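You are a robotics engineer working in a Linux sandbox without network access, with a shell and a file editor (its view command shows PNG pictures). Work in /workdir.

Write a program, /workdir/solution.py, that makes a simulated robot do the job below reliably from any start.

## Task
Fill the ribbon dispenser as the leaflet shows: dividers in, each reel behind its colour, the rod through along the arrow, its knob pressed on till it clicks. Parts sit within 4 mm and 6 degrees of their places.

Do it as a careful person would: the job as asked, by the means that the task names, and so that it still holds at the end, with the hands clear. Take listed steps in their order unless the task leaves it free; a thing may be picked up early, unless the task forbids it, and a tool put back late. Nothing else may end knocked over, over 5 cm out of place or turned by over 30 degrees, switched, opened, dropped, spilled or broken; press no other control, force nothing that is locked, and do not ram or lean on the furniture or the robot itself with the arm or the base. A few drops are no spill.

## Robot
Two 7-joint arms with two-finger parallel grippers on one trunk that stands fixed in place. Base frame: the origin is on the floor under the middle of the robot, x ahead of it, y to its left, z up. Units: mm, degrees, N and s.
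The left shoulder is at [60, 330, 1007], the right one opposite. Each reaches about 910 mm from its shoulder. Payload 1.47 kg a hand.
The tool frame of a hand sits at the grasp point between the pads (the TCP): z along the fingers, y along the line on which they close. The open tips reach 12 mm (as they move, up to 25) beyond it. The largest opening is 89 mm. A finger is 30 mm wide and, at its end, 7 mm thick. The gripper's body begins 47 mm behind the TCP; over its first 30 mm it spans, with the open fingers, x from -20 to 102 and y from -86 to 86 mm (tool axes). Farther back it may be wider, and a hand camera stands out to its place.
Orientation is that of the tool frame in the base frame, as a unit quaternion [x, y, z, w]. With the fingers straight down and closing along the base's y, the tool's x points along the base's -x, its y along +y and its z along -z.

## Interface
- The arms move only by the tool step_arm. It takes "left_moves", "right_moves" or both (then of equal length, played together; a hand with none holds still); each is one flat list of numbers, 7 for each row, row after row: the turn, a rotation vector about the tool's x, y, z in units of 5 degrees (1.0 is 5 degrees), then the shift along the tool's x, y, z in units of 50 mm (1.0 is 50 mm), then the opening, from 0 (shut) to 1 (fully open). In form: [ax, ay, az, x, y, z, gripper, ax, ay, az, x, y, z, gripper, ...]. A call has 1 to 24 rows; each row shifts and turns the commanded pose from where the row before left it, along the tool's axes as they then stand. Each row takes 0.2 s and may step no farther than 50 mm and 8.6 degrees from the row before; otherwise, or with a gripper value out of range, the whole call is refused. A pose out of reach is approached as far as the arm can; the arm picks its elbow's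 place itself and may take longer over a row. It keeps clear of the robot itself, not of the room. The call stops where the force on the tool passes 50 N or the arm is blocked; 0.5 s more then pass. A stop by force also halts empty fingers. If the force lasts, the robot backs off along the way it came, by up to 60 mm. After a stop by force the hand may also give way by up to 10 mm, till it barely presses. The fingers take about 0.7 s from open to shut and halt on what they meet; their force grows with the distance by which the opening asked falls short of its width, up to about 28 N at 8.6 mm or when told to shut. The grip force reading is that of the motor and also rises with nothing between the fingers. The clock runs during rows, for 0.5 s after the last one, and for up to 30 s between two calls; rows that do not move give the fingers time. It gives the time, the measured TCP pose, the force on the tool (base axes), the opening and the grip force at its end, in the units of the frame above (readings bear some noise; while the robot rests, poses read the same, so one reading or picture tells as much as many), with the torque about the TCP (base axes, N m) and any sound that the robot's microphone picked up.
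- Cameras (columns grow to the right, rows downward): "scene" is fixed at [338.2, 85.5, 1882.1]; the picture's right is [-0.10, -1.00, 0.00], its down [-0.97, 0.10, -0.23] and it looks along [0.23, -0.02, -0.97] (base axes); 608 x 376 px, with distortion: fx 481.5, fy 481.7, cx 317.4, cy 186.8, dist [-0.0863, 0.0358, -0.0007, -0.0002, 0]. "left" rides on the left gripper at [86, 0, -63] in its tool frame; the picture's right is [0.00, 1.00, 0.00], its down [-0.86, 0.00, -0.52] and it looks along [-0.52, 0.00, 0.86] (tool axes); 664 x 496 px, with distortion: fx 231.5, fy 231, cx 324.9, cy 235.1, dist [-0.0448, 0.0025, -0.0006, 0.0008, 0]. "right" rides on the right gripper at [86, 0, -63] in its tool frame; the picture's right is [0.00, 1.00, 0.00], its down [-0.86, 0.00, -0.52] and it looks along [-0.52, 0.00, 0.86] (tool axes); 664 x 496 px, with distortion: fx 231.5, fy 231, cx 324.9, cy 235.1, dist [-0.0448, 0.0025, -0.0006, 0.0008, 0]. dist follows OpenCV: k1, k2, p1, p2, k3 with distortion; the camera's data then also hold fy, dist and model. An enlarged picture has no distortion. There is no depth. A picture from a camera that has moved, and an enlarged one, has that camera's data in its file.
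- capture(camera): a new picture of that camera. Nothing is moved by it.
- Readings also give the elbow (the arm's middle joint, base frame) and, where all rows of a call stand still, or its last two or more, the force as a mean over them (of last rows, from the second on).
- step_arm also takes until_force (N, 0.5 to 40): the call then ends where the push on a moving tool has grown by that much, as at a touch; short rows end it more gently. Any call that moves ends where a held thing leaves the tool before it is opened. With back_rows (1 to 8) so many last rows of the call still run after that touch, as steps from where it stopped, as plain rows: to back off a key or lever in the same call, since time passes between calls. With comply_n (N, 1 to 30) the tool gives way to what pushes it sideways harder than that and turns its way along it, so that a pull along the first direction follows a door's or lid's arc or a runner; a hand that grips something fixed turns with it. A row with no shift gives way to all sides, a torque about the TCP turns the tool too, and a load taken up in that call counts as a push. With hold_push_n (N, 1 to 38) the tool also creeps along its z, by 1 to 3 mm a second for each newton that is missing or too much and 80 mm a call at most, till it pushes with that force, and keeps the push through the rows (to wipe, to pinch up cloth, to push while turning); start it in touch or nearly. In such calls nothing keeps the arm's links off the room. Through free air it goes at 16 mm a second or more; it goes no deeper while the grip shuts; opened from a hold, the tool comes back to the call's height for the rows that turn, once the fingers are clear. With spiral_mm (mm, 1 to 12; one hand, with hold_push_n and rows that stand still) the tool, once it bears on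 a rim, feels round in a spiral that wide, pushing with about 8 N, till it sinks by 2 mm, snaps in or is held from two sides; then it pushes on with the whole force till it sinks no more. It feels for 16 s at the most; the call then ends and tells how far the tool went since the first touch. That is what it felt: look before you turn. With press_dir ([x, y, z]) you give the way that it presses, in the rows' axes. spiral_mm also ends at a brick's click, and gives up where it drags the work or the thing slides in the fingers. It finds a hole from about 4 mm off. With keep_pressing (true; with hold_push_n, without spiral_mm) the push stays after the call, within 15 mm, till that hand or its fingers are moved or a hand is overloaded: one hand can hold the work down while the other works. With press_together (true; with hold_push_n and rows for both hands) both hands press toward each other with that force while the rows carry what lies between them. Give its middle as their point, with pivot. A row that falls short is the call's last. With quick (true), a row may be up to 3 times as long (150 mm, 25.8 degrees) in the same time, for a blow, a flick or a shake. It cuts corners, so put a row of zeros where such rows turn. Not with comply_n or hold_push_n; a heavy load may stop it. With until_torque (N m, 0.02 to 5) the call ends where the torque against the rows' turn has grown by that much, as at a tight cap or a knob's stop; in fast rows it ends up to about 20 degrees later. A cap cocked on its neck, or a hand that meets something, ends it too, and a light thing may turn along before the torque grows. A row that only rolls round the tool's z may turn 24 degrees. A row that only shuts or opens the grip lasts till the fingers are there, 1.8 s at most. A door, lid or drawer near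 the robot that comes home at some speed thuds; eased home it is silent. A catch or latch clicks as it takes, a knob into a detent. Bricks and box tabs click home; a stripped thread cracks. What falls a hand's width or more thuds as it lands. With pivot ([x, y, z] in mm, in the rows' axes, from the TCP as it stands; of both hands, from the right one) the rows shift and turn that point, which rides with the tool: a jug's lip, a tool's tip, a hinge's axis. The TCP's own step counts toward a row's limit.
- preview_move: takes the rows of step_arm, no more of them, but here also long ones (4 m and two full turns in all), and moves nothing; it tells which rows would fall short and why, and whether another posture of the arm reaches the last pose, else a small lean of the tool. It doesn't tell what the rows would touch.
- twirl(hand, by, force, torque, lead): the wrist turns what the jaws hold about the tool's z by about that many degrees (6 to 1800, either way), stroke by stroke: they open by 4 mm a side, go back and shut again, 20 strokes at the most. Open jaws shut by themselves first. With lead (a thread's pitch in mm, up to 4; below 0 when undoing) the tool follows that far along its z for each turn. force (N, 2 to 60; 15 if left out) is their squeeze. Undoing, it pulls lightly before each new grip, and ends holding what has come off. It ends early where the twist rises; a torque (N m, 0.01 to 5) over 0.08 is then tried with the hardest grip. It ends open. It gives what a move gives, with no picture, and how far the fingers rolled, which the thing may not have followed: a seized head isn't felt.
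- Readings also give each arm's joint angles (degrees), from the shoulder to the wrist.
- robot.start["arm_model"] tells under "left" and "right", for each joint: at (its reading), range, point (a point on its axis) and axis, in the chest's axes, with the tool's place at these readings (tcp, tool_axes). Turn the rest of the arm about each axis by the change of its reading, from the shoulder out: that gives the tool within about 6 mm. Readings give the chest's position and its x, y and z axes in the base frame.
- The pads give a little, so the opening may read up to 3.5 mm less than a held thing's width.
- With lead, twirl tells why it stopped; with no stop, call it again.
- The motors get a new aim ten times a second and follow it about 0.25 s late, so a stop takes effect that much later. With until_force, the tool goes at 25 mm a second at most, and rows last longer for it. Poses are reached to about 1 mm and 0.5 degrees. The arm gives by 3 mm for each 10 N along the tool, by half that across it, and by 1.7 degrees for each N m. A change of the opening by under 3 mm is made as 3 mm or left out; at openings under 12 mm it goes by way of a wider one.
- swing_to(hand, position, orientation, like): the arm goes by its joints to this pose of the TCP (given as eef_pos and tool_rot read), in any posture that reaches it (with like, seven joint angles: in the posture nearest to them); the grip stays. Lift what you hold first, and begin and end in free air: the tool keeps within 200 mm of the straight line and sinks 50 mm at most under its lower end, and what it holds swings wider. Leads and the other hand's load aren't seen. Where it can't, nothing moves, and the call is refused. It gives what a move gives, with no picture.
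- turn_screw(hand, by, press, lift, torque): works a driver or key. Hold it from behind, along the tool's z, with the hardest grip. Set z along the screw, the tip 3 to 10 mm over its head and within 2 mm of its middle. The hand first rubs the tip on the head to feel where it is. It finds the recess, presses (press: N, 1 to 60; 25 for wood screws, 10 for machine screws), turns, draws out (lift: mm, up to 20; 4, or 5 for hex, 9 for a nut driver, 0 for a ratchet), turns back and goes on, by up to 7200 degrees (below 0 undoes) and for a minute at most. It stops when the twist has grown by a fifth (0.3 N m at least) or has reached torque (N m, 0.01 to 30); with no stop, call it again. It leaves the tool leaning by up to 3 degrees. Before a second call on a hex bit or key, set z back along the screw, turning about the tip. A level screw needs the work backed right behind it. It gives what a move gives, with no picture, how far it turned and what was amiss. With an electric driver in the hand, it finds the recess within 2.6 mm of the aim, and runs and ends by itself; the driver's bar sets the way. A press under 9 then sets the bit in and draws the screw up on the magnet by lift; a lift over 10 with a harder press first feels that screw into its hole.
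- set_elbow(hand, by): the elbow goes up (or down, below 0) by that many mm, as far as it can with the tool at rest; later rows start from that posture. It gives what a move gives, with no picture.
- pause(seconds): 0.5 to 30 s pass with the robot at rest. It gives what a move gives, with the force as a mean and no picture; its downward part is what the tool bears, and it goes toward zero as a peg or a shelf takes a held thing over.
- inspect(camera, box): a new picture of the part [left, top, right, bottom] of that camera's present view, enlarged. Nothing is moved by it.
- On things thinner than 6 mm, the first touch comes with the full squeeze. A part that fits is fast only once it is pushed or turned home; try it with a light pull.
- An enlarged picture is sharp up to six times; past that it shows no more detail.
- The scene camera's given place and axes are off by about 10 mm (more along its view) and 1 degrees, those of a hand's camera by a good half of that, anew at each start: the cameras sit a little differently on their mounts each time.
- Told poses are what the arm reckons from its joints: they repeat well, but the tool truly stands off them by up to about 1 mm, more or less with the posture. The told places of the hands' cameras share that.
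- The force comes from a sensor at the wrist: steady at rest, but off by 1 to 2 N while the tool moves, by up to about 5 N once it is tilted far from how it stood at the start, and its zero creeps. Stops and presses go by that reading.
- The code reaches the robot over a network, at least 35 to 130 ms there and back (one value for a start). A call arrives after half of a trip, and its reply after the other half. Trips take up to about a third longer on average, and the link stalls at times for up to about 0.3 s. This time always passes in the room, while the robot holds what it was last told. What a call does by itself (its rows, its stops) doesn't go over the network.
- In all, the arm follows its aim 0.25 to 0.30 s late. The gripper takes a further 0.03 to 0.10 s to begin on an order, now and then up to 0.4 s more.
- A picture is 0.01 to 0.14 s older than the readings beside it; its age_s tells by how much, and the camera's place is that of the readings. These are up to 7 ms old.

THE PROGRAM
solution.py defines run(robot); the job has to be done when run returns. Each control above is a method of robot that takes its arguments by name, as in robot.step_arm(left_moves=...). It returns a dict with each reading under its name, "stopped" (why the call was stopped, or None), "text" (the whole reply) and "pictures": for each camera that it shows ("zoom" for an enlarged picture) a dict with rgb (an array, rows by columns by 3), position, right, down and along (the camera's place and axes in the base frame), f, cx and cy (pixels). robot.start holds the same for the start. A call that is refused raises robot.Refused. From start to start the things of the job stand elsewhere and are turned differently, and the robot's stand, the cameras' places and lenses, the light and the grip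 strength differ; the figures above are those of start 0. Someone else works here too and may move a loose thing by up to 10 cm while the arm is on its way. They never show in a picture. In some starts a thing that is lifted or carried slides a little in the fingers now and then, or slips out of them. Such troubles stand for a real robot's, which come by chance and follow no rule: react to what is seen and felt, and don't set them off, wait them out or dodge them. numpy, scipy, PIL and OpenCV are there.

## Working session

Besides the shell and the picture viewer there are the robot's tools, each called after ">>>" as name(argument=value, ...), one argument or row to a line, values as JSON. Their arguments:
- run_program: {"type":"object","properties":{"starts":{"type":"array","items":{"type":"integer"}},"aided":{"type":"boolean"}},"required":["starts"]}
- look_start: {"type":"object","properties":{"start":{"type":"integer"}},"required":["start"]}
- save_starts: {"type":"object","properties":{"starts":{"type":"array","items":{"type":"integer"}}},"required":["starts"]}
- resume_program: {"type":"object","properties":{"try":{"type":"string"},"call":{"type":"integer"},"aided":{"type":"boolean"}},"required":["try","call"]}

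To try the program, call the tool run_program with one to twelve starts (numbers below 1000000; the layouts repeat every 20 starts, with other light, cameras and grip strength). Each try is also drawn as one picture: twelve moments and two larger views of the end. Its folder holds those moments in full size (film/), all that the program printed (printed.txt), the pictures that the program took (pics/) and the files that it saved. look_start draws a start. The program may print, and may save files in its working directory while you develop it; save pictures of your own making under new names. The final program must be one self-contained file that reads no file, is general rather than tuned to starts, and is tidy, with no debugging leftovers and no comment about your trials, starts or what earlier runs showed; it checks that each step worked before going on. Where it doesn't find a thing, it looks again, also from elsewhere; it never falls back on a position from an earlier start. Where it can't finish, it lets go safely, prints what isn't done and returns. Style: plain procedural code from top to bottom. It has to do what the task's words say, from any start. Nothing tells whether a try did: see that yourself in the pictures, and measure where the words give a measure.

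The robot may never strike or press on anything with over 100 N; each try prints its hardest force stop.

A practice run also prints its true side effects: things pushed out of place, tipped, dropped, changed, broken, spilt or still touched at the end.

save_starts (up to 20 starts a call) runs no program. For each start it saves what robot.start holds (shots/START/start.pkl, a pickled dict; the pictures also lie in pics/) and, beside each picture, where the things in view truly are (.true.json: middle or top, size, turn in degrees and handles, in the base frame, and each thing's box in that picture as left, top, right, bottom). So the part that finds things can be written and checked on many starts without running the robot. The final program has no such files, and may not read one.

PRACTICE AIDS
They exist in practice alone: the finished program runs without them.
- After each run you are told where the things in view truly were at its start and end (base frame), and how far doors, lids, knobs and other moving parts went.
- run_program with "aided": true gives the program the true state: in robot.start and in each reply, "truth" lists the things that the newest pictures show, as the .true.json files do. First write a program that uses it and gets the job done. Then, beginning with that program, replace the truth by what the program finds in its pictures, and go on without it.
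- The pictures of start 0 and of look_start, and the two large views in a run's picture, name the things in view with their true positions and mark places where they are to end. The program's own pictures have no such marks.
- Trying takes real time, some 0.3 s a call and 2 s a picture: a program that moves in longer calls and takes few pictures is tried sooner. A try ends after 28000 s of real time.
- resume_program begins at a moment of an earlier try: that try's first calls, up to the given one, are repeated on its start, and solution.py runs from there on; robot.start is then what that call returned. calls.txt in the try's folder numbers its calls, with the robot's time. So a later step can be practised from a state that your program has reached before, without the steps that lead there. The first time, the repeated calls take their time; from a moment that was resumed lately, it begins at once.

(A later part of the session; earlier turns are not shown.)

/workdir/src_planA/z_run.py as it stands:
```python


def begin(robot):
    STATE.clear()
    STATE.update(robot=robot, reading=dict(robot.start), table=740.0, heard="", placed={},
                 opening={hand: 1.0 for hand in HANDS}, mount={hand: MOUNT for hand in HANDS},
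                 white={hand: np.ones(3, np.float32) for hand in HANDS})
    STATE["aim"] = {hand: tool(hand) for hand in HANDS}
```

```bash
cd /workdir; cat src/c_robot.py src/d_find.py
```

```text
# ---------------------------------------------------------------- the robot

HANDS = ("left", "right")
SIDE = {"left": 1, "right": -1}
OTHER = {"left": "right", "right": "left"}
MOUNT = pose((86, 0, -63), (0, -31.17, 0)) @ pose(turn=(0, 0, 90))
STATE = {}


def call(name, **arguments):
    try:
        reply = getattr(STATE["robot"], name)(**arguments)
    except STATE["robot"].Refused as refusal:
        raise RuntimeError(f"{name} was refused: {refusal}") from refusal
    STATE["reading"].update(reply)
    return reply


def reading(hand, what):
    return STATE["reading"][f"{hand}_{what}"]


def tool(hand):
    return pose(reading(hand, "eef_pos"), Rotation.from_quat(reading(hand, "tool_rot")).as_rotvec(degrees=True))


def aimed(at, heading, pitch=0):
    """Tool pose with the fingers down and the camera toward the heading; pitch leans the fingers that way."""
    return pose(at, (0, 0, heading)) @ pose(turn=(180, 0, 0)) @ pose(turn=(0, pitch, 0))


def grasp(tips, heading, pitch, width):
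    """The tool pose that has the finger tips at that place once they are shut on that width."""
    return aimed(tips, heading, pitch) @ pose((0, 0, -tip_reach(width)))


def shifted(m, by):
    return pose(by) @ m


def heading_of(m):
    return bearing(m[:3, 1]) + 90


def from_shoulder(hand, m):
    return m[:3, 3] - (60, SIDE[hand] * 330, 1007)


def twist(hand, m):
    """About how far the last joint stands from the middle of its range."""
    return wrap(heading_of(m) - bearing(from_shoulder(hand, m)))


def stretch(hand, m):
    """How far the arm has to stretch for a tool pose; it ends at about 640."""
    wrist = from_shoulder(hand, m) - 247 * m[:3, 2]
    along = wrist @ m[:3, 2]
    return float(np.hypot(along, norm(wrist - along * m[:3, 2]) - 76))


def chain(hand, angles):
    """The tool pose at these joint angles, and a point on each joint's axis with its direction."""
    start = STATE["robot"].start
    model = start["arm_model"][hand]
    m, end = pose(start["chest position"]), pose(model["tcp"])
    m[:3, :3], end[:3, :3] = np.transpose(start["chest axes"]), np.transpose(model["tool_axes"])
    points, axes = [], []
    for point, axis, change in zip(np.array(model["point"]), unit(model["axis"]), np.subtract(angles, model["at"])):
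        points.append(apply(m, point))
        axes.append(m[:3, :3] @ axis)
        m = m @ pose(point, axis * change) @ pose(-point)
    return m @ end, np.array(points), np.array(axes)


def posture(hand, goal):
    """Joint angles for a tool pose with the elbow up, or None if there are none."""
    side = SIDE[hand]
    angles = np.array([-side * bearing(from_shoulder(hand, goal)), 20, 0, 110, 0, 55, side * twist(hand, goal)])
    for _ in range(25):
        m, points, axes = chain(hand, angles)
        miss = np.r_[goal[:3, 3] - m[:3, 3], 4 * turn_of(goal @ inv(m))]
        rate = np.vstack([np.radians(np.cross(axes, m[:3, 3] - points)).T, 4 * axes.T])
        pull = np.array([0, 0, 0.05, 0, 0.005, 0, 0])
        step = np.linalg.solve(rate.T @ rate + np.diag(pull + 0.02), rate.T @ miss - pull * angles)
        angles = angles + step / max(1, abs(step).max() / 20)
    low, high = np.transpose(STATE["robot"].start["arm_model"][hand]["range"])
    return angles if norm(miss) < 3 and (angles > low + 5).all() and (angles < high - 5).all() else None


def aim(hand):
    """The pose that the arm was last told, from which its next rows count."""
    return STATE["aim"][hand]


def note_aim(hand, told):
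    """Keep track of the told pose, drawn toward the reading so that errors don't add up. True if the arm got there."""
    off = inv(told) @ tool(hand)
    there = norm(off[:3, 3]) < 3 and norm(turn_of(off)) < 1.5
    STATE["aim"][hand] = told @ pose(off[:3, 3] / 2, turn_of(off) / 2) if there else tool(hand)
    return there


def route(hand, start, heading, goals, step):
    """The poses along straight lines through the goals, turning from that heading the way that the wrist allows."""
    way = [start]
    for goal in goals:
        start, end = way[-1], bearing(from_shoulder(hand, goal)) + twist(hand, goal)
        lean = pose(turn=(0, 0, -heading)) @ start
        change = turn_of(inv(lean) @ pose(turn=(0, 0, -end)) @ goal)
        count = int(np.ceil(max(norm((goal - start)[:3, 3]) / step, (abs(end - heading) + norm(change)) / 8, 1)))
        for share in np.arange(1, count + 1) / count:
            way.append(pose(turn=(0, 0, heading + (end - heading) * share)) @ lean @ pose(turn=change * share))
            way[-1][:3, 3] = (start + (goal - start) * share)[:3, 3]
        heading = end
    return way


def move(hand, *goals, opening=None, step=45, rest=2, **options):
    """Go through the goals and stand still for some rows. True if the hand got to the last goal."""
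    if opening is not None:
        STATE["opening"][hand] = float(np.clip(opening / 89, 0, 1))
    middle = bearing(from_shoulder(hand, aim(hand))) + SIDE[hand] * reading(hand, "joint angles")[6]
    way = route(hand, aim(hand), middle + wrap(heading_of(aim(hand)) - middle), goals, step)
    way += way[-1:] * rest
    for first in range(0, len(way) - 1, 24):
        part = way[first:first + 25]
        rows = [inv(a) @ b for a, b in zip(part, part[1:])]
        flat = [float(v) for row in rows for v in (*turn_of(row) / 5, *row[:3, 3] / 50, STATE["opening"][hand])]
        reply = call("step_arm", **{f"{hand}_moves": flat}, **options)
        STATE["heard"] += reply["text"]
        if reply["stopped"]:
            fine = [shifted(a, (b - a)[:3, 3] * t) for a, b in zip(part, part[1:]) for t in np.linspace(0, 1, 30)]
            note_aim(hand, min(fine, key=lambda m: norm((m - tool(hand))[:3, 3])))
            return False
        if not note_aim(hand, part[-1]) and norm((part[-1] - tool(hand))[:3, 3]) > 10:
            return False
    return norm((way[-1] - tool(hand))[:3, 3]) < 3


def go(hand, *goals, **options):
    """A move that has to get there."""
    if not move(hand, *goals, **options):
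        raise RuntimeError(f"the {hand} hand was stopped, or lost what it held")


def jaws(hand, opening):
    move(hand, opening=opening, rest=3)
    return reading(hand, "gripper_width")


def above(m):
    """The same tool pose at a height where nothing stands."""
    return shifted(m, (0, 0, max(0, STATE["table"] + 165 - m[2, 3])))


def reaches(hand, goal):
    return 175 < stretch(hand, goal) < 630 and all(posture(hand, m) is not None for m in (goal, above(goal)))


def crossing(hand, start, goal):
    """The goals by which the arm gets across without running out of reach: turning on the way, after it or before."""
    heading = bearing(from_shoulder(hand, start)) + twist(hand, start)
    for goals in ([goal], [shifted(start, (goal - start)[:3, 3]), goal], [shifted(goal, (start - goal)[:3, 3]), goal]):
        if all(170 < stretch(hand, m) < 633 for m in route(hand, start, heading, goals, 60)):
            return goals
    return None


def travel(hand, goal, opening=None):
    """With an empty hand: go up to where nothing stands, across by the joints, and down to the goal."""
    start, end = above(aim(hand)), above(goal)
    angles = posture(hand, end)
    if angles is None or posture(hand, goal) is None:
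        raise RuntimeError(f"the {hand} arm does not reach {goal[:3, 3].round()}")
    if norm((goal - aim(hand))[:3, 3]) < 2 and norm(turn_of(inv(goal) @ aim(hand))) < 1:
        return None if opening in (None, 89 * STATE["opening"][hand]) else jaws(hand, opening)
    if start[2, 3] > aim(hand)[2, 3] + 3:
        move(hand, start, rest=0)
    if norm((end - start)[:3, 3]) > 60 or abs(angles - reading(hand, "joint angles")).max() > 25:
        call("swing_to", hand=hand, position=end[:3, 3].tolist(), like=angles.tolist(),
             orientation=Rotation.from_matrix(end[:3, :3]).as_quat().tolist())
        if not note_aim(hand, end):
            raise RuntimeError(f"the {hand} arm was stopped on its way")
    go(hand, end, goal, opening=opening, step=35)


def park(hand):
    travel(hand, aimed((430, STATE["middle"] / 2 + SIDE[hand] * 460, 1000), 0, 10))


def viewpoint(target, heading, slope, distance, upward=5):
    """The tool pose from which the camera sees the target along that heading, sloping so far from straight down.
    It keeps far enough for the fingers to clear what stands on the table."""
    m, sight = aimed((0, 0, 0), heading, slope + upward), aimed((0, 0, 0), heading, slope)[:3, 2]
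    distance = max(distance, (target[2] - STATE["table"] - 192) / sight[2])
    return shifted(m, target - distance * sight - apply(m, MOUNT[:3, 3]))


def look(hand, shape=None, at=None, margin=15, box=(0, 0, 664, 496)):
    """A picture from the hand's camera, enlarged on a shape if one is given."""
    now = tool(hand)
    camera = now @ STATE["mount"][hand]
    if shape is not None:
        lens = STATE["robot"].start["pictures"][hand]
        points = apply(inv(camera) @ at, np.vstack(shape["corners"]))
        flat = points[:, :2] / np.maximum(points[:, 2:], 20)
        flat *= np.maximum(1 - 0.04 * (flat ** 2).sum(1, keepdims=True), 0.8)
        flat = flat * lens["f"] + (lens["cx"], lens["cy"])
        spare = margin * lens["f"] / max(points[:, 2].mean(), 20)
        low, high = np.clip(flat.min(0) - spare, 0, (664, 496)), np.clip(flat.max(0) + spare, 0, (664, 496))
        half = np.clip(max((high - low) / (4, 3)), 28, 165) * np.array([2, 1.5])
        middle = np.clip((low + high) / 2, half, (664, 496) - half)
        box = (*middle - half, *middle + half)
    picture = call("inspect", camera=hand, box=[int(v) for v in box])["pictures"]["zoom"]
    rgb = picture["rgb"].astype(np.float32) / STATE["white"][hand]
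    return {"rgb": cv2.GaussianBlur(rgb, (0, 0), 0.8), "tints": {}, "size": np.array(rgb.shape[1::-1]),
            "hsv": cv2.cvtColor(cv2.GaussianBlur(rgb, (0, 0), 1.2) / 255, cv2.COLOR_RGB2HSV),
            "f": picture["f"], "centre": np.array([picture["cx"], picture["cy"]]), "camera": camera,
            "hidden by": [(bulk(reading(h, "gripper_width")), tool(h)) for h in HANDS]}


def calibrate(hand):
    """Find how the camera sits on the hand from the fingers in its pictures, and its colour cast from the green mat."""
    for place in ((540, 230, 980), (500, 130, 1020), (520, 350, 1020)):
        travel(hand, aimed(np.array(place) * (1, SIDE[hand], 1), 0, 35))
        view = look(hand)
        hue, saturation, _ = cv2.split(view["hsv"])
        green = view["rgb"][(abs(hue - 145) < 50) & (abs(saturation - 0.32) < 0.18)]
        if len(green) < 5000:
            continue
        cast = np.median(green, axis=0) / MAT
        STATE["white"][hand] *= cast / cast.mean()
        sights = []
        for opening, box in ((89, (130, 215, 530, 495)), (45, (190, 240, 470, 450)), (13, (130, 215, 530, 495)),
                             (13, (220, 250, 440, 415))):
            width = jaws(hand, opening)
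            sights.append(({**look(hand, box=box), "camera": MOUNT, "hidden by": []}, gripper(width)))
        at, _ = fit(sights[:1], np.eye(4), (6, 6, 6, 0, 0, 0), "black", (8, 6, 4, 3, 2))
        at, share = fit(sights, at, (4, 4, 4, 0.7, 0.7, 0.7), "black", (3, 2, 1.2, 1.2, 0.6, 0.4, 0.3, 0.2, 0.2, 0.2))
        if share > 0.65:
            STATE["mount"][hand] = inv(at) @ MOUNT
            return
    raise RuntimeError(f"the {hand} camera does not show its fingers and the mat clearly")


# ---------------------------------------------------------------- finding things

# For each kind of part: which hand puts it in, with which grip on what width; its width across, its play in the seat
# and how far from there along the rod's line it comes free; the ways in which it may lie about; how else it can be
# pinched (the middle, closing along y, the width and how far the tips go past it), and be put on the mat.
KINDS = {
    "divider": {"shape": DIVIDER, "colour": "brown", "hand": "left", "grip": grasp((0, 0, -6), 90, 15, 4),
                "width": 4, "across": 61.8, "play": (2, 1, 1, 1, 2, 1), "entry": 0,
                "tilts": (0, 90, 25, 45, 65), "spins": (0, 90, 180, 270), "step": 15,
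                "pinches": ((pose((0, 0, -6)), 61.8, 3), (pose((0, 0, -3), (0, 0, 90)), 4, 0),
                            (pose((0, 0, -3), (90, 0, 0)), 46, 3)),
                "rests": ((0, 0, 0), (0, 90, 0), (0, -90, 0), (90, 0, 0), (-90, 0, 0))},
    "reel": {"shape": REEL, "hand": "right", "grip": grasp((0, 0, -8.5), 180, 0, 52),
             "width": 52, "across": 52, "play": (3, 1, 1, 0, 3, 4), "entry": 0,
             "tilts": (0, 90, 22, 45, 68), "spins": (0,), "step": 15,
             "pinches": ((pose(), 52, 11), (pose(turn=(0, 0, 90)), 20, 3)),
             "rests": ((0, 0, 0), (0, 90, 0), (0, -90, 0))},
    "rod": {"shape": ROD, "colour": "timber", "hand": "left", "grip": grasp((-7, 0, -8), 180, 0, 22),
            "width": 22, "across": 22, "play": (3, 0.5, 0.5, 0, 0.2, 0.2), "entry": -ROD_LENGTH - 25,
            "tilts": (0,), "spins": (0,), "step": 3, "pinches": (), "rests": ()},
    "knob": {"shape": KNOB, "colour": "brown", "hand": "right", "grip": grasp((8, 0, -5.3), 180, 15, 22),
             "width": 22, "across": 22, "play": (3, 0.5, 0.5, 0, 1, 1), "entry": 24,
             "tilts": (0, 90, 45), "spins": (0,), "step": 15,
             "pinches": ((pose(), 22, 5),), "rests": ((0, 0, 0), (0, 90, 0), (0, -90, 0))},
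    "frame": {"shape": FRAME, "colour": "frame", "width": 74, "tilts": (0,), "spins": (0,), "step": 4}}
CELL = 4
GRID = np.stack(np.meshgrid(np.arange(100, 1000, CELL), np.arange(-900, 900, CELL), indexing="ij"), -1)


def new_part(name, kind, x, y, **more):
    """A part with its seat along the frame, and the place across the table where the search for it begins."""
    near = np.array([STATE["front"] + 170, y])
    return {**KINDS[kind], "name": name, "kind": kind, "seat": pose((x, 0, 0)), "near": near, **more}


def cells(points):
    index = np.round((points[..., :2] - GRID[0, 0]) / CELL).astype(int)
    return tuple(np.moveaxis(np.clip(index, 0, np.array(GRID.shape[:2]) - 1), -1, 0))


def footprint(margin):
    """The cells of the table on which the frame stands."""
    local = apply(inv(STATE["frame"]), np.dstack([GRID, np.full(GRID.shape[:2], STATE["table"])]))
    return (abs(local[..., :2]) < (HALF + margin, 37 + margin)).all(2)


def in_line(margin):
    """The cells of the table over which the rod comes in and the knob is put on."""
    local = apply(inv(STATE["workplace"]), np.dstack([GRID, np.full(GRID.shape[:2], STATE["table"])]))
    return (abs(local[..., 1]) < margin) & (-HALF - ROD_LENGTH - 80 < local[..., 0]) & (local[..., 0] < HALF + 60)


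def assembly(but=None):
    """The shapes and poses of the frame and of what sits in it, and of what the hands hold."""
    things = [(part, STATE["frame"] @ part["seat"]) for part in STATE["seated"].values()]
    things += [(part, tool(hand) @ held) for hand, (part, held) in STATE["held"].items()]
    return [(part["shape"], at) for part, at in things if part["name"] != but]


def overlook(hand, y, box=(90, 0, 574, 363)):
    """Look down on the table. Note by the colours how high things stand: mat, tray floor, rims and racks, or parts."""
    park(OTHER[hand])
    travel(hand, aimed((STATE["front"] + 120, y, STATE["table"] + 280), 0, 15), 89)
    view = look(hand, box=box)
    points = np.dstack([GRID, np.full(GRID.shape[:2], STATE["table"])])
    pixels = project(view, points)
    seen = ((pixels > 20) & (pixels < view["size"] - 20)).all(2)
    for shape, at in view["hidden by"]:
        seen[seen] = ~blocked(shape, apply(inv(at), points[seen]), apply(inv(at), view["camera"][:3, 3]))
    tall = sum(tint(view, colour) for colour in ("brown", *RIBBONS)) > 0.5
    heights = np.select([tint(view, "mat") > 0.5, view["hsv"][..., 1] < 0.18, tall], np.float32([0, 3, 62]), 29)
    STATE["heights"][seen] = cv2.medianBlur(sample(heights.astype(np.float32), pixels), 3)[seen]
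    return view


def survey():
    """Find the table's front edge, its end at the wall, and the foot of the leaflet; look again if little was seen."""
    mat = np.zeros(GRID.shape[:2], bool)
    for _ in range(3):
        for hand in HANDS:
            overlook(hand, SIDE[hand] * 230, (0, 0, 664, 496))
            mat |= cv2.morphologyEx(np.uint8(STATE["heights"] < 1), cv2.MORPH_OPEN, np.ones((3, 3), np.uint8)) > 0
        STATE["heights"] = np.where(mat, 0, np.maximum(STATE["heights"], 3))
        x, y = GRID[mat].T
        if (abs(y) < 150).sum() < 200:
            raise RuntimeError("the mat is not to be seen")
        ends = [x[y == line].max() for line in np.unique(y[abs(y) < 150])]
        STATE.update(front=np.percentile(x, 0.5) - 15, wall=np.percentile(y, 99.5), back=np.percentile(ends, 30))
        if STATE["back"] > STATE["front"] + 320:
            break


def guesses(view, part):
    """For each patch of the part's colour on the table, the poses whose silhouettes suit it best."""
    image = tint(view, part["colour"]).copy()
    for shape, at in assembly(part["name"]) if part["kind"] != "frame" else ():
        if shape is not FRAME:
            image[silhouette(view, shape, at, 0, view["size"]) > 0] = 0
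    sign = {"frame": tint(view, "timber"), "rod": image * tint(view, "brown")}.get(part["kind"], image)
    blur = {"frame": 30, "rod": 5, "knob": 5}.get(part["kind"], 10)
    heat = cv2.GaussianBlur(sign, (0, 0), blur)
    peaks = np.argwhere((heat == cv2.dilate(heat, np.ones((2 * blur + 1,) * 2, np.uint8))) & (heat > 0.12))
    turns = [pose(turn=(0, 0, yaw)) @ pose(turn=(0, tilt, 0)) @ pose(turn=(spin, 0, 0))
             for tilt in part["tilts"] for spin in part["spins"] for yaw in range(0, 360, part["step"])]
    turns = [shifted(m, (0, 0, STATE["table"] + 3 - lowest(part["shape"], m))) for m in turns]
    found = []
    for x, y, _ in on_level(view, peaks[:, ::-1], STATE["table"] + 25):
        if STATE["front"] < x < STATE["back"] + 20 and y < STATE["wall"]:
            tried = [likeness(view, image, part["shape"], shifted(m, (x, y, 0)), 8 + blur) for m in turns]
            tried.sort(key=lambda t: -t[0] - 0.08 * rests(t[1]))
            if tried[0][0] > 0.35:
                found.append((tried[0][0] - norm(part["near"] - (x, y)) / 600, [at for _, at in tried]))
    return [poses for _, poses in sorted(found, key=lambda f: -f[0])]


def rests(at, within=3):
    """Whether a part stands upright or lies flat, rather than leans."""
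    return max(at[2, 2], abs(at[2, 0])) > np.cos(np.radians(within))


def doubt(part, at, level):
    """The freedom of a fit, in the part's axes. What rests on something keeps near its height and stays level."""
    if part["kind"] == "rod":
        return level, level, level / 2, 0, 3, level / 2
    if not rests(at):
        return np.full(6, level)
    upward = abs(at[2, :3])
    return (*level - (level - 2.5) * upward, *0.5 + level * 0.7 * upward)


def recognise(views, part, poses):
    """Fit the best few unlike poses to the views. Gives the best pose and how well it fits."""
    chosen, fits = [], []
    for at in poses:
        if len(chosen) < 6 and all(abs(at[:3, 0] @ m[:3, 0]) < 0.95 or abs(at[:3, 2] @ m[:3, 2]) < 0.9 for m in chosen):
            chosen.append(at)
    for guess in chosen:
        at, share = fit([(view, part["shape"]) for view in views], guess, doubt(part, guess, 12), part["colour"],
                        (8,) + COARSE, assembly(part["name"]))
        if -6 < lowest(part["shape"], at) - STATE["table"] < 70 and (rests(guess) or not rests(at, 10)):
            fits.append((at, share + 0.1 * rests(guess)))
    return max(fits, key=lambda f: f[1], default=(poses[0], 0))


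def find(part):
    """Search the table for a part, beginning where it should be, and see it from two sides."""
    places = part["near"][1] + np.array([0, 170, -170, 340, -340, 510, -510, 700, -700])
    for y in dict.fromkeys(np.clip(places, -600, STATE["wall"] - 130)):
        hand = "left" if y > 0 else "right"
        for poses in guesses(overlook(hand, y), part)[:4]:
            views = [look(hand, part["shape"], poses[0], 25)]
            at, share = recognise(views, part, poses)
            if share < 0.45:
                continue
            seen_from = views[0]["camera"][1, 3] - at[1, 3]
            aside = at[1, 3] + 95 * (-np.sign(seen_from) if abs(seen_from) > 40 else SIDE[hand])
            aside = aside if aside < STATE["wall"] - 110 else at[1, 3] - 95
            move(hand, aimed((STATE["front"] + 100, aside, STATE["table"] + 190), 0, 15))
            at, share = recognise(views + [look(hand, part["shape"], at, 25)], part, [at] + poses)
            if share > 0.62:
                part["near"] = at[:2, 3]
                return at
            overlook(hand, y)
    raise RuntimeError(f"the {part['name']} is not to be found")


def fit_frame(views, spreads=COARSE):
    freedom = (4, 4, 1, 0.15, 0.15, 3) if spreads is COARSE else (1, 1, 1, 0.15, 0.15, 0.5)
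    return fit([(view, FRAME) for view in views], STATE["frame"], freedom, "frame", spreads, assembly("frame"))


def locate_frame(hand):
    """Fit the frame where it was last seen; it has to be there still."""
    view = look(hand, FRAME, STATE["frame"], 28)
    tries = [STATE["frame"] @ pose((x, 0, 0)) for x in (0, -7, 7, -15, 15)]
    at, share = best_fit([(view, FRAME)], tries, (4, 4, 1, 0.15, 0.15, 3), "frame", assembly("frame"))
    if share < 0.5:
        raise RuntimeError("the frame is not where it was")
    STATE["frame"] = at
    return view


def witness(hand, shape, at):
    """A close picture by the free hand, its camera placed by the frame so that it agrees with the other arm's."""
    frame = STATE["frame"]
    views = [locate_frame(hand), look(hand, shape, at, 22)]
    offset = frame @ inv(fit_frame(views, FINE)[0])
    if norm(apply(offset, frame[:3, 3]) - frame[:3, 3]) > 5:
        raise RuntimeError("the two cameras see the frame at different places")
    STATE["frame"] = frame
    return [{**view, "camera": offset @ view["camera"]} for view in views]


def vantages(target, ways, distance):
    """Each hand and tool pose from which the target can be seen in one of these ways: heading, slope and upward."""
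    places = [viewpoint(target, heading, slope, distance, upward) for heading, slope, upward in ways]
    hands = [next((hand for hand in (HANDS if m[1, 3] > 0 else HANDS[::-1]) if reaches(hand, m)), None) for m in places]
    return [(hand, m) for hand, m in zip(hands, places) if hand and not snags(m, 89, STATE["heights"])]


def read_label():
    """Read the frame's -y side. Gives the colours along its x and which way the arrow points, or None."""
    heading = bearing(STATE["frame"][:3, 1])
    ways = ((heading, 45, 15), (heading + 180, -46, 33), (heading + 180, -36, 30), (heading, 35, 15))
    for hand, place in vantages(apply(STATE["frame"], (0, -37, -20)), ways, 230)[:2]:
        park(OTHER[hand])
        travel(hand, place, 89)
        view = locate_frame(hand)
        spots = np.array([(x, -37, z) for x in (-8, -4, 0, 4, 8) for z in (-22, -20, -18)])
        pixels = project(view, apply(STATE["frame"], spots + np.outer(BAYS, (1, 0, 0))[:, None]))
        rgb = np.median(sample(view["rgb"], pixels), axis=1)
        hue, saturation, _ = cv2.cvtColor(rgb[None], cv2.COLOR_RGB2HSV)[0].T
        misses = abs(wrap(hue[:, None] - [COLOURS[colour][0] for colour in RIBBONS]))
        order = linear_sum_assignment(misses ** 2)[1]
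        if misses[range(6), order].max() > 20 or saturation.min() < 0.25:
            continue
        spots = np.array([(x, -37, z) for z in np.arange(-35, -26, 0.5) for x in (37, 38, 39, 40, 41)])
        ends = sample(view["hsv"], project(view, apply(STATE["frame"], [spots * (k, 1, 1) for k in (1, -1)])))[..., 2]
        ink = 1 - ends.mean(1) / np.percentile(ends, 90, axis=1)
        if abs(ink[0] - ink[1]) > 0.06:
            return [RIBBONS[i] for i in order], np.sign(ink[0] - ink[1])
    return None


def face_hole(part, at):
    """Look at the ends of the lying knob, as far as a camera gets to them, and turn its pose so the hole is at -x."""
    if abs(at[2, 0]) > 0.6:
        return at
    votes = []
    for sign, end in ((1, at), (-1, at @ ABOUT)):
        ways = [(bearing(end[:3, 0]) + turn, slope, upward) for turn, slope, upward in
                ((0, 40, 5), (180, -38, 30), (25, 40, 5), (-25, 40, 5), (0, 28, 5), (135, -40, 30), (225, -40, 30))]
        for hand, place in vantages(at[:3, 3], ways, 220)[:1]:
            park(OTHER[hand])
            travel(hand, place, 89)
            view = look(hand, KNOB, end, 15)
            end, share = fit([(view, KNOB)], end, (4, 4, 3, 0, 2, 6), "brown", COARSE, assembly(part["name"]))
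            rings = [[(-9.5, r * np.cos(a), r * np.sin(a)) for a in np.linspace(0, np.pi, 9)] for r in (2.5, 7.2)]
            middle, ring = np.median(sample(view["hsv"], project(view, apply(end, rings)))[..., 2], axis=1)
            votes += [sign * (0.72 - middle / ring)] * (share > 0.4)
    if not votes:
        raise RuntimeError("the knob's ends are not to be seen")
    return at if sum(votes) > 0 else at @ ABOUT
```

```bash
cd /workdir; cat src/e_hand.py
```

```text
# ---------------------------------------------------------------- taking, carrying and putting down

def snags(m, opening, heights):
    """How many points of the hand would be among things of these heights; the table, leaflet and wall count most."""
    points = apply(m, outposts(opening))
    x, y, z = (points - (0, 0, STATE["table"])).T
    fixed = (z < -2) | (y > STATE["wall"]) | (x > STATE["back"] + 10 + z / 4)
    return 100 * fixed.sum() + ((z < heights[cells(points)] - 2) & (x > STATE["front"] + 20)).sum()


def spun(part, at):
    """The poses about its own axis in which a part looks the same as at this one."""
    if part["kind"] == "divider":
        return [at]
    level = at @ pose(turn=(-np.degrees(np.arctan2(at[2, 1], at[2, 2])), 0, 0))
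    return [level @ pose(turn=(spin, 0, 0)) for spin in range(0, 360, 20)]


def cost_of(hand, m, width, heights):
    """How awkward a tool pose is for taking something: what the hand may meet, its lean, and earlier failures."""
    lean = lean_of(-m[:3, 2])
    if max(stretch(hand, m), stretch(hand, shifted(m, (0, 0, 70)))) > 630 or abs(m[2, 1]) > 0.7 or lean > 66:
        return 1000
    points = apply(inv(STATE["frame"]) @ m, outposts(width + 14))
    in_frame = sum(((points @ planes[:, :3].T + planes[:, 3]).max(1) < 1).any() for planes in FRAME["planes"])
    failed = sum(norm((m - old)[:3, 3]) < 15 and norm(turn_of(inv(old) @ m)) < 25 for old in STATE["failed"])
    return snags(m, width + 14, heights) * (1 + 2 * (lean > 25)) + lean ** 2 / 150 + 30 * in_frame + 20 * failed


def working_grips(part, at):
    """The grips with which a part can go straight into the frame; a reel in there is gripped amid its bay."""
    seat = STATE["frame"] @ part["seat"]
    x, y, _ = apply(inv(STATE["frame"]), at[:3, 3])
    between = part["kind"] == "reel" and abs(x) < HALF and abs(y) < 8 and abs(at[2, 0]) < 0.1
    aside = STATE["frame"][:3, 0] * (min(BAYS, key=lambda bay: abs(bay - x)) - x) * between
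    ways = spun(part, at) + ([] if part["entry"] else spun(part, at @ ABOUT))
    return [(norm(turn_of(inv(seat) @ m)) / 20, part["hand"], m, inv(m) @ shifted(m @ part["grip"], aside),
             part["width"], None) for m in ways if m[2, 2] > 0.8]


def aloft(part, at):
    """The same pose just clear of the things on the table."""
    return shifted(at, (0, 0, max(0, STATE["table"] + 70 - lowest(part["shape"], at))))


def free_spot(hand, part, held, rest, start):
    """A pose on the bare mat, tilted like rest, to which this hand can bring the part, and where its own hand can
    take it again, upright or so as to stand it up."""
    heights = np.where(footprint(8), 66, cv2.dilate(STATE["heights"], np.ones((3, 3), np.uint8)) * 1.1)
    space = cv2.distanceTransform(np.uint8((heights < 1) & ~in_line(30)), cv2.DIST_L2, 3)[::4, ::4] * CELL
    spots, space = GRID[::4, ::4][space > part["across"] / 2 + 12], space[space > part["across"] / 2 + 12]
    rest = shifted(rest, (0, 0, STATE["table"] - lowest(part["shape"], rest)))
    first = heading_of(start @ inv(held)) - heading_of(rest @ inv(held))
    turns = [pose(turn=(0, 0, first + yaw)) @ rest for yaw in sorted(range(-180, 180, 30), key=abs)]
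    far = np.maximum(np.linalg.norm(spots - (60, SIDE[part["hand"]] * 330), axis=1) - 560, 0)
    order = np.argsort(np.linalg.norm(spots - start[:2, 3], axis=1) - 4 * np.minimum(space, 70) + 2 * far)
    for (x, y), turn in product(spots[order[:250]], turns):
        at = shifted(turn, (x, y, 0))
        later = at @ part["grip"] if at[2, 2] > 0.9 else aimed(at[:3, 3] + (0, 0, 24), bearing(-at[:3, 2]), 35)
        holds = ((hand, at @ inv(held)), (part["hand"], later))
        if all(max(stretch(h, m), stretch(h, shifted(m, (0, 0, 70)))) < 622 for h, m in holds):
            if all(not snags(m, part["across"] + 14, heights) and reaches(h, m) for h, m in holds):
                if crossing(hand, *(aloft(part, end) @ inv(held) for end in (start, at))):
                    return at
    return None


def off_ground(part, at, grip, width, clear):
    """The grip, raised as far as it takes for the finger tips to be that much above the part's lowest point."""
    tips = apply(at @ grip, [(x, y * width / 2, tip_reach(width)) for x in (-14, 14) for y in (-1, 1)])
    return inv(at) @ shifted(at @ grip, (0, 0, max(0, lowest(part["shape"], at) + clear - tips[:, 2].min())))


def passing_grips(part, at):
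    """The grips with which a part can be stood on the mat, or else be laid there in a handier way."""
    grips = [(15, m, part["grip"], part["width"], pose()) for m in spun(part, at) if m[2, 2] > 0.8 and part["rests"]]
    on_mat = lowest(part["shape"], at) < STATE["table"] + 3 and not footprint(25)[cells(at[:3, 3])]
    for m, (middle, width, depth), flip in product(spun(part, at), part["pinches"], (pose(), ABOUT)):
        for pitch in range(0, 360, 15) if abs((m @ middle)[2, 1]) < 0.7 else ():
            grip = middle @ flip @ grasp((0, 0, 0), 0, pitch, width) @ pose((0, 0, depth))
            for rest in (pose(turn=turn) for turn in part["rests"]):
                lean = lean_of(-(rest @ grip)[:3, 2])
                if max(lean, lean_of(-(m @ grip)[:3, 2])) < 66 and abs((rest @ grip)[2, 1]) < 0.1:
                    cost = 20 + lean ** 2 / 300 + (rest[2, 2] < 0.9) * (35 + 40 * on_mat)
                    grips.append((cost, m, off_ground(part, rest, off_ground(part, m, grip, width, -0.4), width, 1),
                                  width, rest))
    return [(cost + 3 * (hand != part["hand"]), hand, *way) for cost, *way in grips for hand in HANDS]


def pick(part, at, grips):
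    """Take the part by the best of these grips, and set it on the mat unless that is its working grip."""
    heights = np.where(np.linalg.norm(GRID - at[:2, 3], axis=2) < part["across"] / 2 + 4, 0, STATE["heights"])
    grips = sorted(((cost + cost_of(hand, m @ grip, width, heights), hand, m, grip, width, rest)
                    for cost, hand, m, grip, width, rest in grips), key=lambda g: g[0])
    no_room = []
    for cost, hand, m, grip, width, rest in grips:
        way = None if rest is None else (hand, width, *(rest @ grip)[2, :3].round(1))
        if cost > 180 or way in no_room or not reaches(hand, m @ grip):
            continue
        spot = None if rest is None else free_spot(hand, part, inv(grip), rest, m)
        if rest is None or spot is not None:
            park(OTHER[hand])
            take(hand, part, m, grip, width)
            return None if spot is None else put_down(hand, spot)
        no_room.append(way)
    raise RuntimeError(f"the {part['name']} lies where no hand can take it")


def take(hand, part, at, grip, width):
    """Look at the part from close by, go down beside it by feel, shut the fingers and check what they hold.
    Where they shut on a little more than its width, they have its cradle too, and take it higher up."""
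    opening, closing = width + (24 if width < 10 else 13), (at @ grip)[:3, 1]
    up = unit((0, 0, 1) - closing * closing[2])
    travel(hand, shifted(at @ grip, 65 * up), min(opening + 20, 89))
    view = look(hand, part["shape"], at, 20)
    at, share = fit([(view, part["shape"])], at, doubt(part, at, 4), part["colour"], COARSE, assembly(part["name"]))
    if share < 0.45:
        raise RuntimeError(f"the {part['name']} is not where it was")
    goal = at @ grip
    STATE["failed"].append(goal)
    go(hand, shifted(goal, 40 * up), opening=opening, rest=1)
    move(hand, goal, step=8, until_force=4)
    if tool(hand)[2, 3] - goal[2, 3] > 3.5:
        raise RuntimeError(f"the fingers met something beside the {part['name']}")
    if 0.5 < jaws(hand, 0) - width < 3.5:
        jaws(hand, opening)
        move(hand, shifted(aim(hand), 2 * up))
        jaws(hand, 0)
    if not -2.5 < reading(hand, "gripper_width") - width < 1.2:
        raise RuntimeError(f"the fingers did not shut on the {part['name']}")
    held = inv(tool(hand)) @ at
    held[:3, :3], held[1, 3] = inv(grip)[:3, :3], inv(grip)[1, 3]
    STATE["held"][hand] = (part, held)
    STATE["failed"].pop()


def fetch(part):
    """End with the part in its own hand, in the grip that it needs."""
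    for _ in range(4):
        at = find(part)
        at = face_hole(part, at) if part["kind"] == "knob" else at
        pick(part, at, working_grips(part, at) + passing_grips(part, at))
        if part["hand"] in STATE["held"]:
            return
    raise RuntimeError(f"the {part['name']} does not lie so that it can be put in")


def steer(hand, *poses, **options):
    """Move the held part through these poses. True if it got there."""
    part, held = STATE["held"][hand]
    width = reading(hand, "gripper_width")
    there = move(hand, *(at @ inv(held) for at in poses), **options)
    part["near"] = (tool(hand) @ held)[:2, 3]
    if reading(hand, "gripper_width") < width - 2.5:
        del STATE["held"][hand]
        raise RuntimeError(f"the {part['name']} slipped out")
    return there


def carry(hand, at):
    """Bring the held part to above this pose, slowly. What is threaded is first drawn back along the rod's line."""
    part, held = STATE["held"][hand]
    seat = STATE["frame"] @ part["seat"]
    x, y, z = apply(inv(seat), (aim(hand) @ held)[:3, 3])
    if part["entry"] and abs(y) < 12 and abs(z) < 30 and -0.5 < x / part["entry"] < 1:
        steer(hand, shifted(aim(hand) @ held, seat[:3, 0] * (part["entry"] - x)), step=8)
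    start, end = (aloft(part, m) @ inv(held) for m in (aim(hand) @ held, at))
    goals = crossing(hand, start, end)
    if goals is None or not steer(hand, *(m @ held for m in (start, *goals)), step=16):
        raise RuntimeError(f"the {part['name']} did not get to its place")


def regard(hand, views=()):
    """Measure how the part sits in the fingers now: it may have slid between the pads, and a long one turned."""
    part, held = STATE["held"][hand]
    now, closing = tool(hand), abs(held[1, :3])
    if part["kind"] != "divider" or not views:
        views = [*views, look(hand, part["shape"], now @ held, 12)]
    down = now[:3, :3].T @ (0, 0, -1)
    turns = {"rod": (0, -2.5, 2.5, -5, 5, -7.5, 7.5, -10, 10), "divider": (0, -10, 10)}.get(part["kind"], (0,))
    tries = [now @ pose(down * slide + (0, 0, 12), (0, turn, 0)) @ pose((0, 0, -12)) @ held
             for slide in (0, 4) for turn in turns]
    freedom = (*3.2 - 3 * closing, *0.25 + 4 * closing * (len(turns) > 1))
    sights = [(view, part["shape"]) for view in views]
    at, share = best_fit(sights, tries, freedom, part["colour"], assembly(part["name"]))
    if share < 0.3:
        raise RuntimeError(f"the {part['name']} does not sit in the fingers as it should")
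    STATE["held"][hand] = (part, inv(now) @ at)


def release(hand, spare=12):
    STATE["held"].pop(hand, None)
    jaws(hand, min(reading(hand, "gripper_width") + spare, 89))
    move(hand, shifted(aim(hand), (0, 0, 70)), step=15, rest=0)


def put_down(hand, spot):
    """Lower the held part on to the spot by feel, and let go."""
    carry(hand, spot)
    if STATE["held"][hand][0]["kind"] != "divider" or reading(hand, "gripper_width") > 10:
        regard(hand)
    if steer(hand, shifted(spot, (0, 0, 20)), step=10, until_force=4, rest=0):
        steer(hand, shifted(spot, (0, 0, -3)), step=3, until_force=2.5)
    release(hand)


def let_go(trouble=None):
    """Put down whatever is held, free the fingers and take the hands away."""
    if trouble:
        print(f"Trouble: {trouble}.")
    for hand in sorted(HANDS, key=lambda h: h in STATE["held"]):
        if hand in STATE["held"] and STATE["held"][hand][0].get("rests"):
            part, held = STATE["held"][hand]
            at = aim(hand) @ held
            rest = max((pose(turn=turn) for turn in part["rests"]), key=lambda m: m[2, :3] @ at[2, :3])
            spot = free_spot(hand, part, held, rest, at)
            try:
                if spot is not None:
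                    put_down(hand, spot)
            except RuntimeError as trouble:
                print(f"Trouble: {trouble}.")
        if hand in STATE["held"]:
            move(hand, shifted(aim(hand), (0, 0, STATE["table"] - aim(hand)[2, 3])), step=5, until_force=3)
        if aim(hand)[2, 3] < STATE["table"] + 160:
            release(hand)
        park(hand)
```

```bash
cd /workdir; cat src/f_steps.py src/z_run.py
```

```text
# ---------------------------------------------------------------- the steps of the job

def find_frame():
    """Search for the frame; its x stays at the end that it was nearer to."""
    part = new_part("frame", "frame", 0, STATE["frame"][1, 3])
    at = find(part)
    at = at if at[:3, 0] @ STATE["frame"][:3, 0] > 0 else at @ ABOUT
    STATE["frame"], STATE["seated"]["frame"] = pose(at[:3, 3], (0, 0, bearing(at[:3, 0]))), part


def workplace(rod):
    """Where the frame is filled: between the trays, arrow to the right, its line passing beside the rod's forks."""
    room = (STATE["heights"] < 1) | footprint(20)
    band = room[abs(GRID[:, 0, 0] - STATE["front"] - 190) < 110].mean(0) > 0.75
    walls, y = GRID[0, ~band, 1], STATE["frame"][1, 3]
    middle = (walls[walls > y].min() + walls[walls < y].max()) / 2
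    places = [pose((rod[0, 3] + x, middle + y, STATE["table"] + AXIS), (0, 0, -90))
              for x in (50, -55) for y in (0, -10, 10)]
    ends = [(KINDS[kind], pose((x, 0, 50))) for kind, x in (("divider", SLOTS[-1]), ("reel", BAYS[0]))]
    return min(places, key=lambda at: max(605, *(stretch(kind["hand"], at @ end @ kind["grip"]) for kind, end in ends)))


def move_frame(goal):
    """Grip the frame across, lift it just over the trays' rims, bring it to the goal and turn it there."""
    frame, part = STATE["frame"], STATE["seated"]["frame"]
    choices = [(hand, grasp((x, 0, -24), heading, 0, 74)) for x in (0, -25, 25, -50, 50, -75, 75)
               for hand in HANDS for heading in (0, 180)]
    for hand, grip in sorted(choices, key=lambda c: abs(c[1][0, 3]) + stretch(c[0], frame @ c[1]) / 20):
        first, last = twist(hand, frame @ grip), twist(hand, goal @ grip)
        if abs(last - first) < 215 and abs(first) < 170 and all(reaches(hand, m @ grip) for m in (frame, goal)):
            break
    else:
        raise RuntimeError("no hand reaches the frame")
    park(OTHER[hand])
    travel(hand, shifted(frame @ grip, (0, 0, 130)), 89)
    locate_frame(hand)
    frame = STATE["frame"]
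    go(hand, shifted(frame @ grip, (0, 0, 50)), rest=1)
    if not move(hand, frame @ grip, step=10, until_force=5) or abs(jaws(hand, 0) - 74) > 3:
        raise RuntimeError("the fingers did not shut on the frame")
    STATE["held"][hand] = (part, inv(grip))
    lifted = shifted(frame, (0, 0, 18))
    steer(hand, lifted, shifted(lifted, (*(goal - frame)[:2, 3], 0)), shifted(goal, (0, 0, 18)), step=16)
    steer(hand, shifted(aim(hand) @ inv(grip), (0, 0, -19)), step=4, until_force=4)
    frame = tool(hand) @ inv(grip)
    STATE["frame"] = pose((*frame[:2, 3], goal[2, 3]), (0, 0, bearing(frame[:3, 0])))
    release(hand, 15)


def prepare():
    """Read the label and bring the frame to where it is filled. Gives the colours along the arrow."""
    survey()
    rod = find(new_part("rod", "rod", 0, 250))
    find_frame()
    if STATE["frame"][0, 1] < 0:
        STATE["frame"] = STATE["frame"] @ ABOUT
    STATE["workplace"] = workplace(rod)
    STATE["middle"] = STATE["workplace"][1, 3]
    label = read_label()
    if label is None:
        STATE["frame"] = STATE["frame"] @ ABOUT
        move_frame(STATE["workplace"])
        label = read_label()
    if label is None:
        raise RuntimeError("the label can't be read")
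    colours, arrow = label
    STATE["table"] = STATE["frame"][2, 3] - AXIS
    if arrow < 0:
        STATE["frame"] = STATE["frame"] @ ABOUT
    return colours[::int(arrow)]


def overview(hand):
    """See the whole frame from this hand's side; search for it if it is gone, and bring it back to its place."""
    for _ in range(5):
        try:
            off = inv(STATE["workplace"]) @ STATE["frame"]
            if norm(off[:2, 3]) > 30 or abs(off[1, 3]) > 12 or abs(bearing(off[:3, 0])) > 4:
                move_frame(STATE["workplace"])
            park(OTHER[hand])
            travel(hand, viewpoint(STATE["frame"][:3, 3], -90 * SIDE[hand], 25, 270, 18), 89)
            before, view = STATE["frame"], locate_frame(hand)
            if norm((STATE["frame"] - before)[:3, 3]) < 8:
                return view
        except RuntimeError as trouble:
            let_go(trouble)
            find_frame()
    raise RuntimeError("the frame does not stay in its place")


def check(hand, parts):
    """Look at the frame. A part counts as seated once it sits true in its place, and until it is plainly gone."""
    view = overview(hand)
    for part in parts:
        seat = STATE["frame"] @ part["seat"]
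        at, share = fit([(view, part["shape"])], seat, part["play"], part["colour"], COARSE[1:], assembly(part["name"]))
        off = inv(seat) @ at
        if share > 0.38 and norm(off[:3, 3]) < 3.2 and off[0, 0] > np.cos(np.radians(5.5)):
            if part["kind"] != "knob" or STATE["clicked"]:
                STATE["seated"][part["name"]] = part
        elif share < 0.25 and not STATE["threaded"]:
            STATE["seated"].pop(part["name"], None)


def insert_divider(part):
    """The left hand lowers it into its slot while the right one watches how it sits in the fingers."""
    fetch(part)
    carry("left", STATE["frame"] @ part["seat"])
    travel("right", viewpoint(apply(STATE["frame"] @ part["seat"], (0, 0, 20)), 90, 50, 230), 89)
    for shifts in ((0, 0.7, -0.7), (0, 1.2, -1.2)):
        steer("left", STATE["frame"] @ part["seat"] @ pose((0, 0, 28)), step=10, until_force=3)
        views = [locate_frame("left"), look("left", DIVIDER, STATE["frame"] @ part["seat"], 25)]
        STATE["frame"] = fit_frame(views, FINE)[0]
        regard("left", witness("right", DIVIDER, tool("left") @ STATE["held"]["left"][1])[1:])
        seat = STATE["frame"] @ part["seat"]
        for x in shifts:
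            steer("left", seat @ pose((x, 0, 20)), step=5, rest=1)
            steer("left", seat @ pose((x, 0, -1)), step=3, until_force=3)
            if (inv(seat) @ tool("left") @ STATE["held"]["left"][1])[2, 3] < 7:
                return release("left", 16)
    raise RuntimeError(f"the {part['name']} does not go into its slot")


def insert_reel(part):
    """The right hand sets it between the dividers, where the fingers have only a little room."""
    fetch(part)
    carry("right", STATE["frame"] @ part["seat"])
    at, share = fit_frame([look("right", FRAME, STATE["frame"])])
    if share < 0.45 or abs((inv(STATE["frame"]) @ at)[1, 3]) > 3:
        raise RuntimeError("the frame is not where it was")
    seat = STATE["frame"] @ part["seat"]
    for height in (50, 34):
        go("right", seat @ pose((0, 0, height)) @ part["grip"], step=8, until_force=4)
    regard("right")
    slid = (part["grip"] @ STATE["held"]["right"][1])[:3, 3]
    steer("right", seat @ pose((slid[0] - np.clip(slid[0], -1, 1), 0, -1)), step=4, until_force=3)
    if (inv(seat) @ tool("right") @ STATE["held"]["right"][1])[2, 3] > 7:
        raise RuntimeError(f"the {part['name']} does not go down between the dividers")
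    release("right", 11)


def rod_line(depth):
    """The rod's pose with its tip so far into the frame."""
    return STATE["frame"] @ pose((depth - HALF - ROD_LENGTH, 0, 0))


def clear_line(knob):
    """Lay the knob aside if it lies where the rod and the hand on it have to pass."""
    for _ in range(3):
        at = find(knob)
        x, y, _ = apply(inv(STATE["frame"]), at[:3, 3])
        if abs(y) > 42 or not -HALF - ROD_LENGTH - 80 < x < 0:
            return
        pick(knob, at, passing_grips(knob, face_hole(knob, at)))
    raise RuntimeError("the knob stays in the rod's way")


def start_rod(part):
    """The left hand threads the rod most of the way; the right one watches its tip, then that the frame stays put."""
    fetch(part)
    carry("left", rod_line(-25))
    for heights in ((35, 0), (0,), (0,), (0,)):
        for height in heights:
            if not steer("left", shifted(rod_line(-25), (0, 0, height)), step=8, until_force=3):
                raise RuntimeError("the rod met something before the frame")
            views, tip = [], apply(rod_line(-25), (ROD_LENGTH, 0, height))
            for heading, slope in ((65, 15), (50, 45)):
                places = [viewpoint(tip, heading + turn, slope, 240) for turn in (0, 6, 12, 18)]
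                travel("right", max(places, key=lambda m: reaches("right", m)), 89)
                views += witness("right", REEL, pose(tip))
            regard("left", views)
        travel("right", viewpoint(STATE["frame"][:3, 3], 90, 35, 290, 18))
        line, first = rod_line(0), watch_frame(STATE["frame"])
        seen, offset = first, STATE["frame"] @ inv(first)
        steer("left", line @ pose((-6, 0, 0)), step=8)
        for depth in (12, 50, 90, 130, 170, 205):
            there = steer("left", line @ pose((depth, 0, 0)), step=8, until_force=5)
            before, seen = seen, watch_frame(seen)
            if not there or norm((seen - before)[:3, 3]) > 7:
                break
        STATE["frame"] = offset @ seen
        if (inv(rod_line(0)) @ tool("left") @ STATE["held"]["left"][1])[0, 3] > 150:
            STATE["threaded"] = True
            return release("left", 16)
        steer("left", rod_line(-25), step=10)
        STATE["frame"] = offset @ watch_frame(seen)
    raise RuntimeError("the rod does not go through")


def watch_frame(before):
    """The frame as the right camera sees it now; the rod may have pushed or pulled it along."""
    view = look("right", FRAME, before, 40)
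    tries = [before @ pose((x, 0, 0)) for x in (0, 8, -8, 16, -16, 24, 32, 40)]
    at, share = best_fit([(view, FRAME)], tries, (4, 4, 1, 0.15, 0.15, 3), "frame", assembly("frame"))
    return at if share > 0.5 else before


def behind_head(depth):
    """The tool pose at which the shut left fingers just touch the rod's head."""
    return rod_line(depth) @ grasp((-18 - 15, 0, -9), 180, 0, 0)


def insert_rod(part):
    """Thread the rod, then push it home with shut fingers, so that it finds the last hole by itself."""
    if not STATE["threaded"]:
        clear_line(part["knob"])
        start_rod(part)
        overview("left")
    travel("left", shifted(behind_head(135), (0, 0, 50)), 0)
    go("left", behind_head(135), step=10, until_force=4)
    move("left", behind_head(ROD_LENGTH + 0.5), step=8, until_force=6)
    move("left", shifted(aim("left"), (0, 10, 0)), shifted(aim("left"), (0, 10, 70)), step=15)


def press_knob(part):
    """The right hand presses the knob on till it snaps, against the left one behind the rod's head."""
    fetch(part)
    carry("right", STATE["frame"] @ part["seat"] @ pose((24, 0, 0)))
    travel("left", shifted(behind_head(ROD_LENGTH - 8), (0, 0, 50)), 0)
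    go("left", behind_head(ROD_LENGTH - 8), behind_head(ROD_LENGTH), step=8)
    steer("right", STATE["frame"] @ part["seat"] @ pose((24, 0, 0)), step=8, until_force=3)
    for _ in range(3):
        locate_frame("right")
        regard("right")
        seat, STATE["heard"] = STATE["frame"] @ part["seat"], ""
        idle = reading("right", "ft_force")[1]
        steer("right", seat @ pose((18, 0, 0)), step=5, rest=1)
        for gap in range(3, -30, -3):
            steer("right", seat @ pose((gap, 0, 0)), step=2, until_force=25)
            if "snap" in STATE["heard"] or abs(reading("right", "ft_force")[1] - idle) > 26:
                break
        if "snap" in STATE["heard"]:
            STATE["clicked"] = True
            move("left", behind_head(ROD_LENGTH - 25), step=4)
            travelled = (inv(seat) @ tool("right") @ STATE["held"]["right"][1])[0, 3]
            STATE["frame"] = STATE["frame"] @ pose((travelled, 0, 0))
            return release("right", 16)
        steer("right", seat @ pose((24, 0, 0)), step=5)
        steer("right", seat @ pose((24, 0, 0)))
    raise RuntimeError("the knob does not click")


def begin(robot):
    STATE.clear()
    STATE.update(robot=robot, reading=dict(robot.start), heard="", table=740.0, front=380, middle=0, seated={}, held={},
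                 failed=[], threaded=False, clicked=False, frame=pose((500, 0, 776), (0, 0, -90)),
                 heights=np.full(GRID.shape[:2], 62.0), opening={hand: 1.0 for hand in HANDS},
                 mount={hand: MOUNT for hand in HANDS}, white={hand: np.ones(3, np.float32) for hand in HANDS})
    STATE.update(aim={hand: tool(hand) for hand in HANDS}, workplace=STATE["frame"])


def persist(step, *arguments):
    """Do a step; after a trouble, let go and begin it anew."""
    for _ in range(6):
        try:
            return step(*arguments)
        except RuntimeError as trouble:
            let_go(trouble)
    raise RuntimeError("too many troubles")


def install(part, parts):
    """Put the part in, and look whether it and those before it sit in their places."""
    steps = {"divider": insert_divider, "reel": insert_reel, "rod": insert_rod, "knob": press_knob}
    try:
        steps[part["kind"]](part)
    except RuntimeError as trouble:
        let_go(trouble)
    persist(check, part["hand"], parts)


def run(robot):
    begin(robot)
    parts, tries = [], []
    try:
        for hand in HANDS:
            park(OTHER[hand])
            persist(calibrate, hand)
        colours = persist(prepare)
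        left, right = STATE["middle"] + 260, STATE["middle"] - 270
        parts += [new_part(f"divider {n}", "divider", x, left) for n, x in enumerate(SLOTS[::-1], 1)]
        parts += [new_part(f"{colour} reel", "reel", x, right, colour=colour) for colour, x in zip(colours, BAYS)]
        knob = new_part("knob", "knob", HALF + 10.5, left)
        parts += [new_part("rod", "rod", -HALF, left, knob=knob), knob]
        persist(overview, "left")
        while missing := [index for index, part in enumerate(parts) if part["name"] not in STATE["seated"]]:
            tries.append(missing[0])
            if tries.count(missing[0]) > 8:
                raise RuntimeError(f"the {parts[missing[0]]['name']} does not go into its place")
            install(parts[missing[0]], parts[:max(tries) + 1])
        print("The dispenser is filled.")
    except RuntimeError as trouble:
        undone = [part["name"] for part in parts if part["name"] not in STATE["seated"]] or ["everything"]
        print(f"Stopped: {trouble}. Not done: {', '.join(undone)}.")
    try:
        let_go()
    except RuntimeError as trouble:
        print(f"The hands are not clear: {trouble}.")
```

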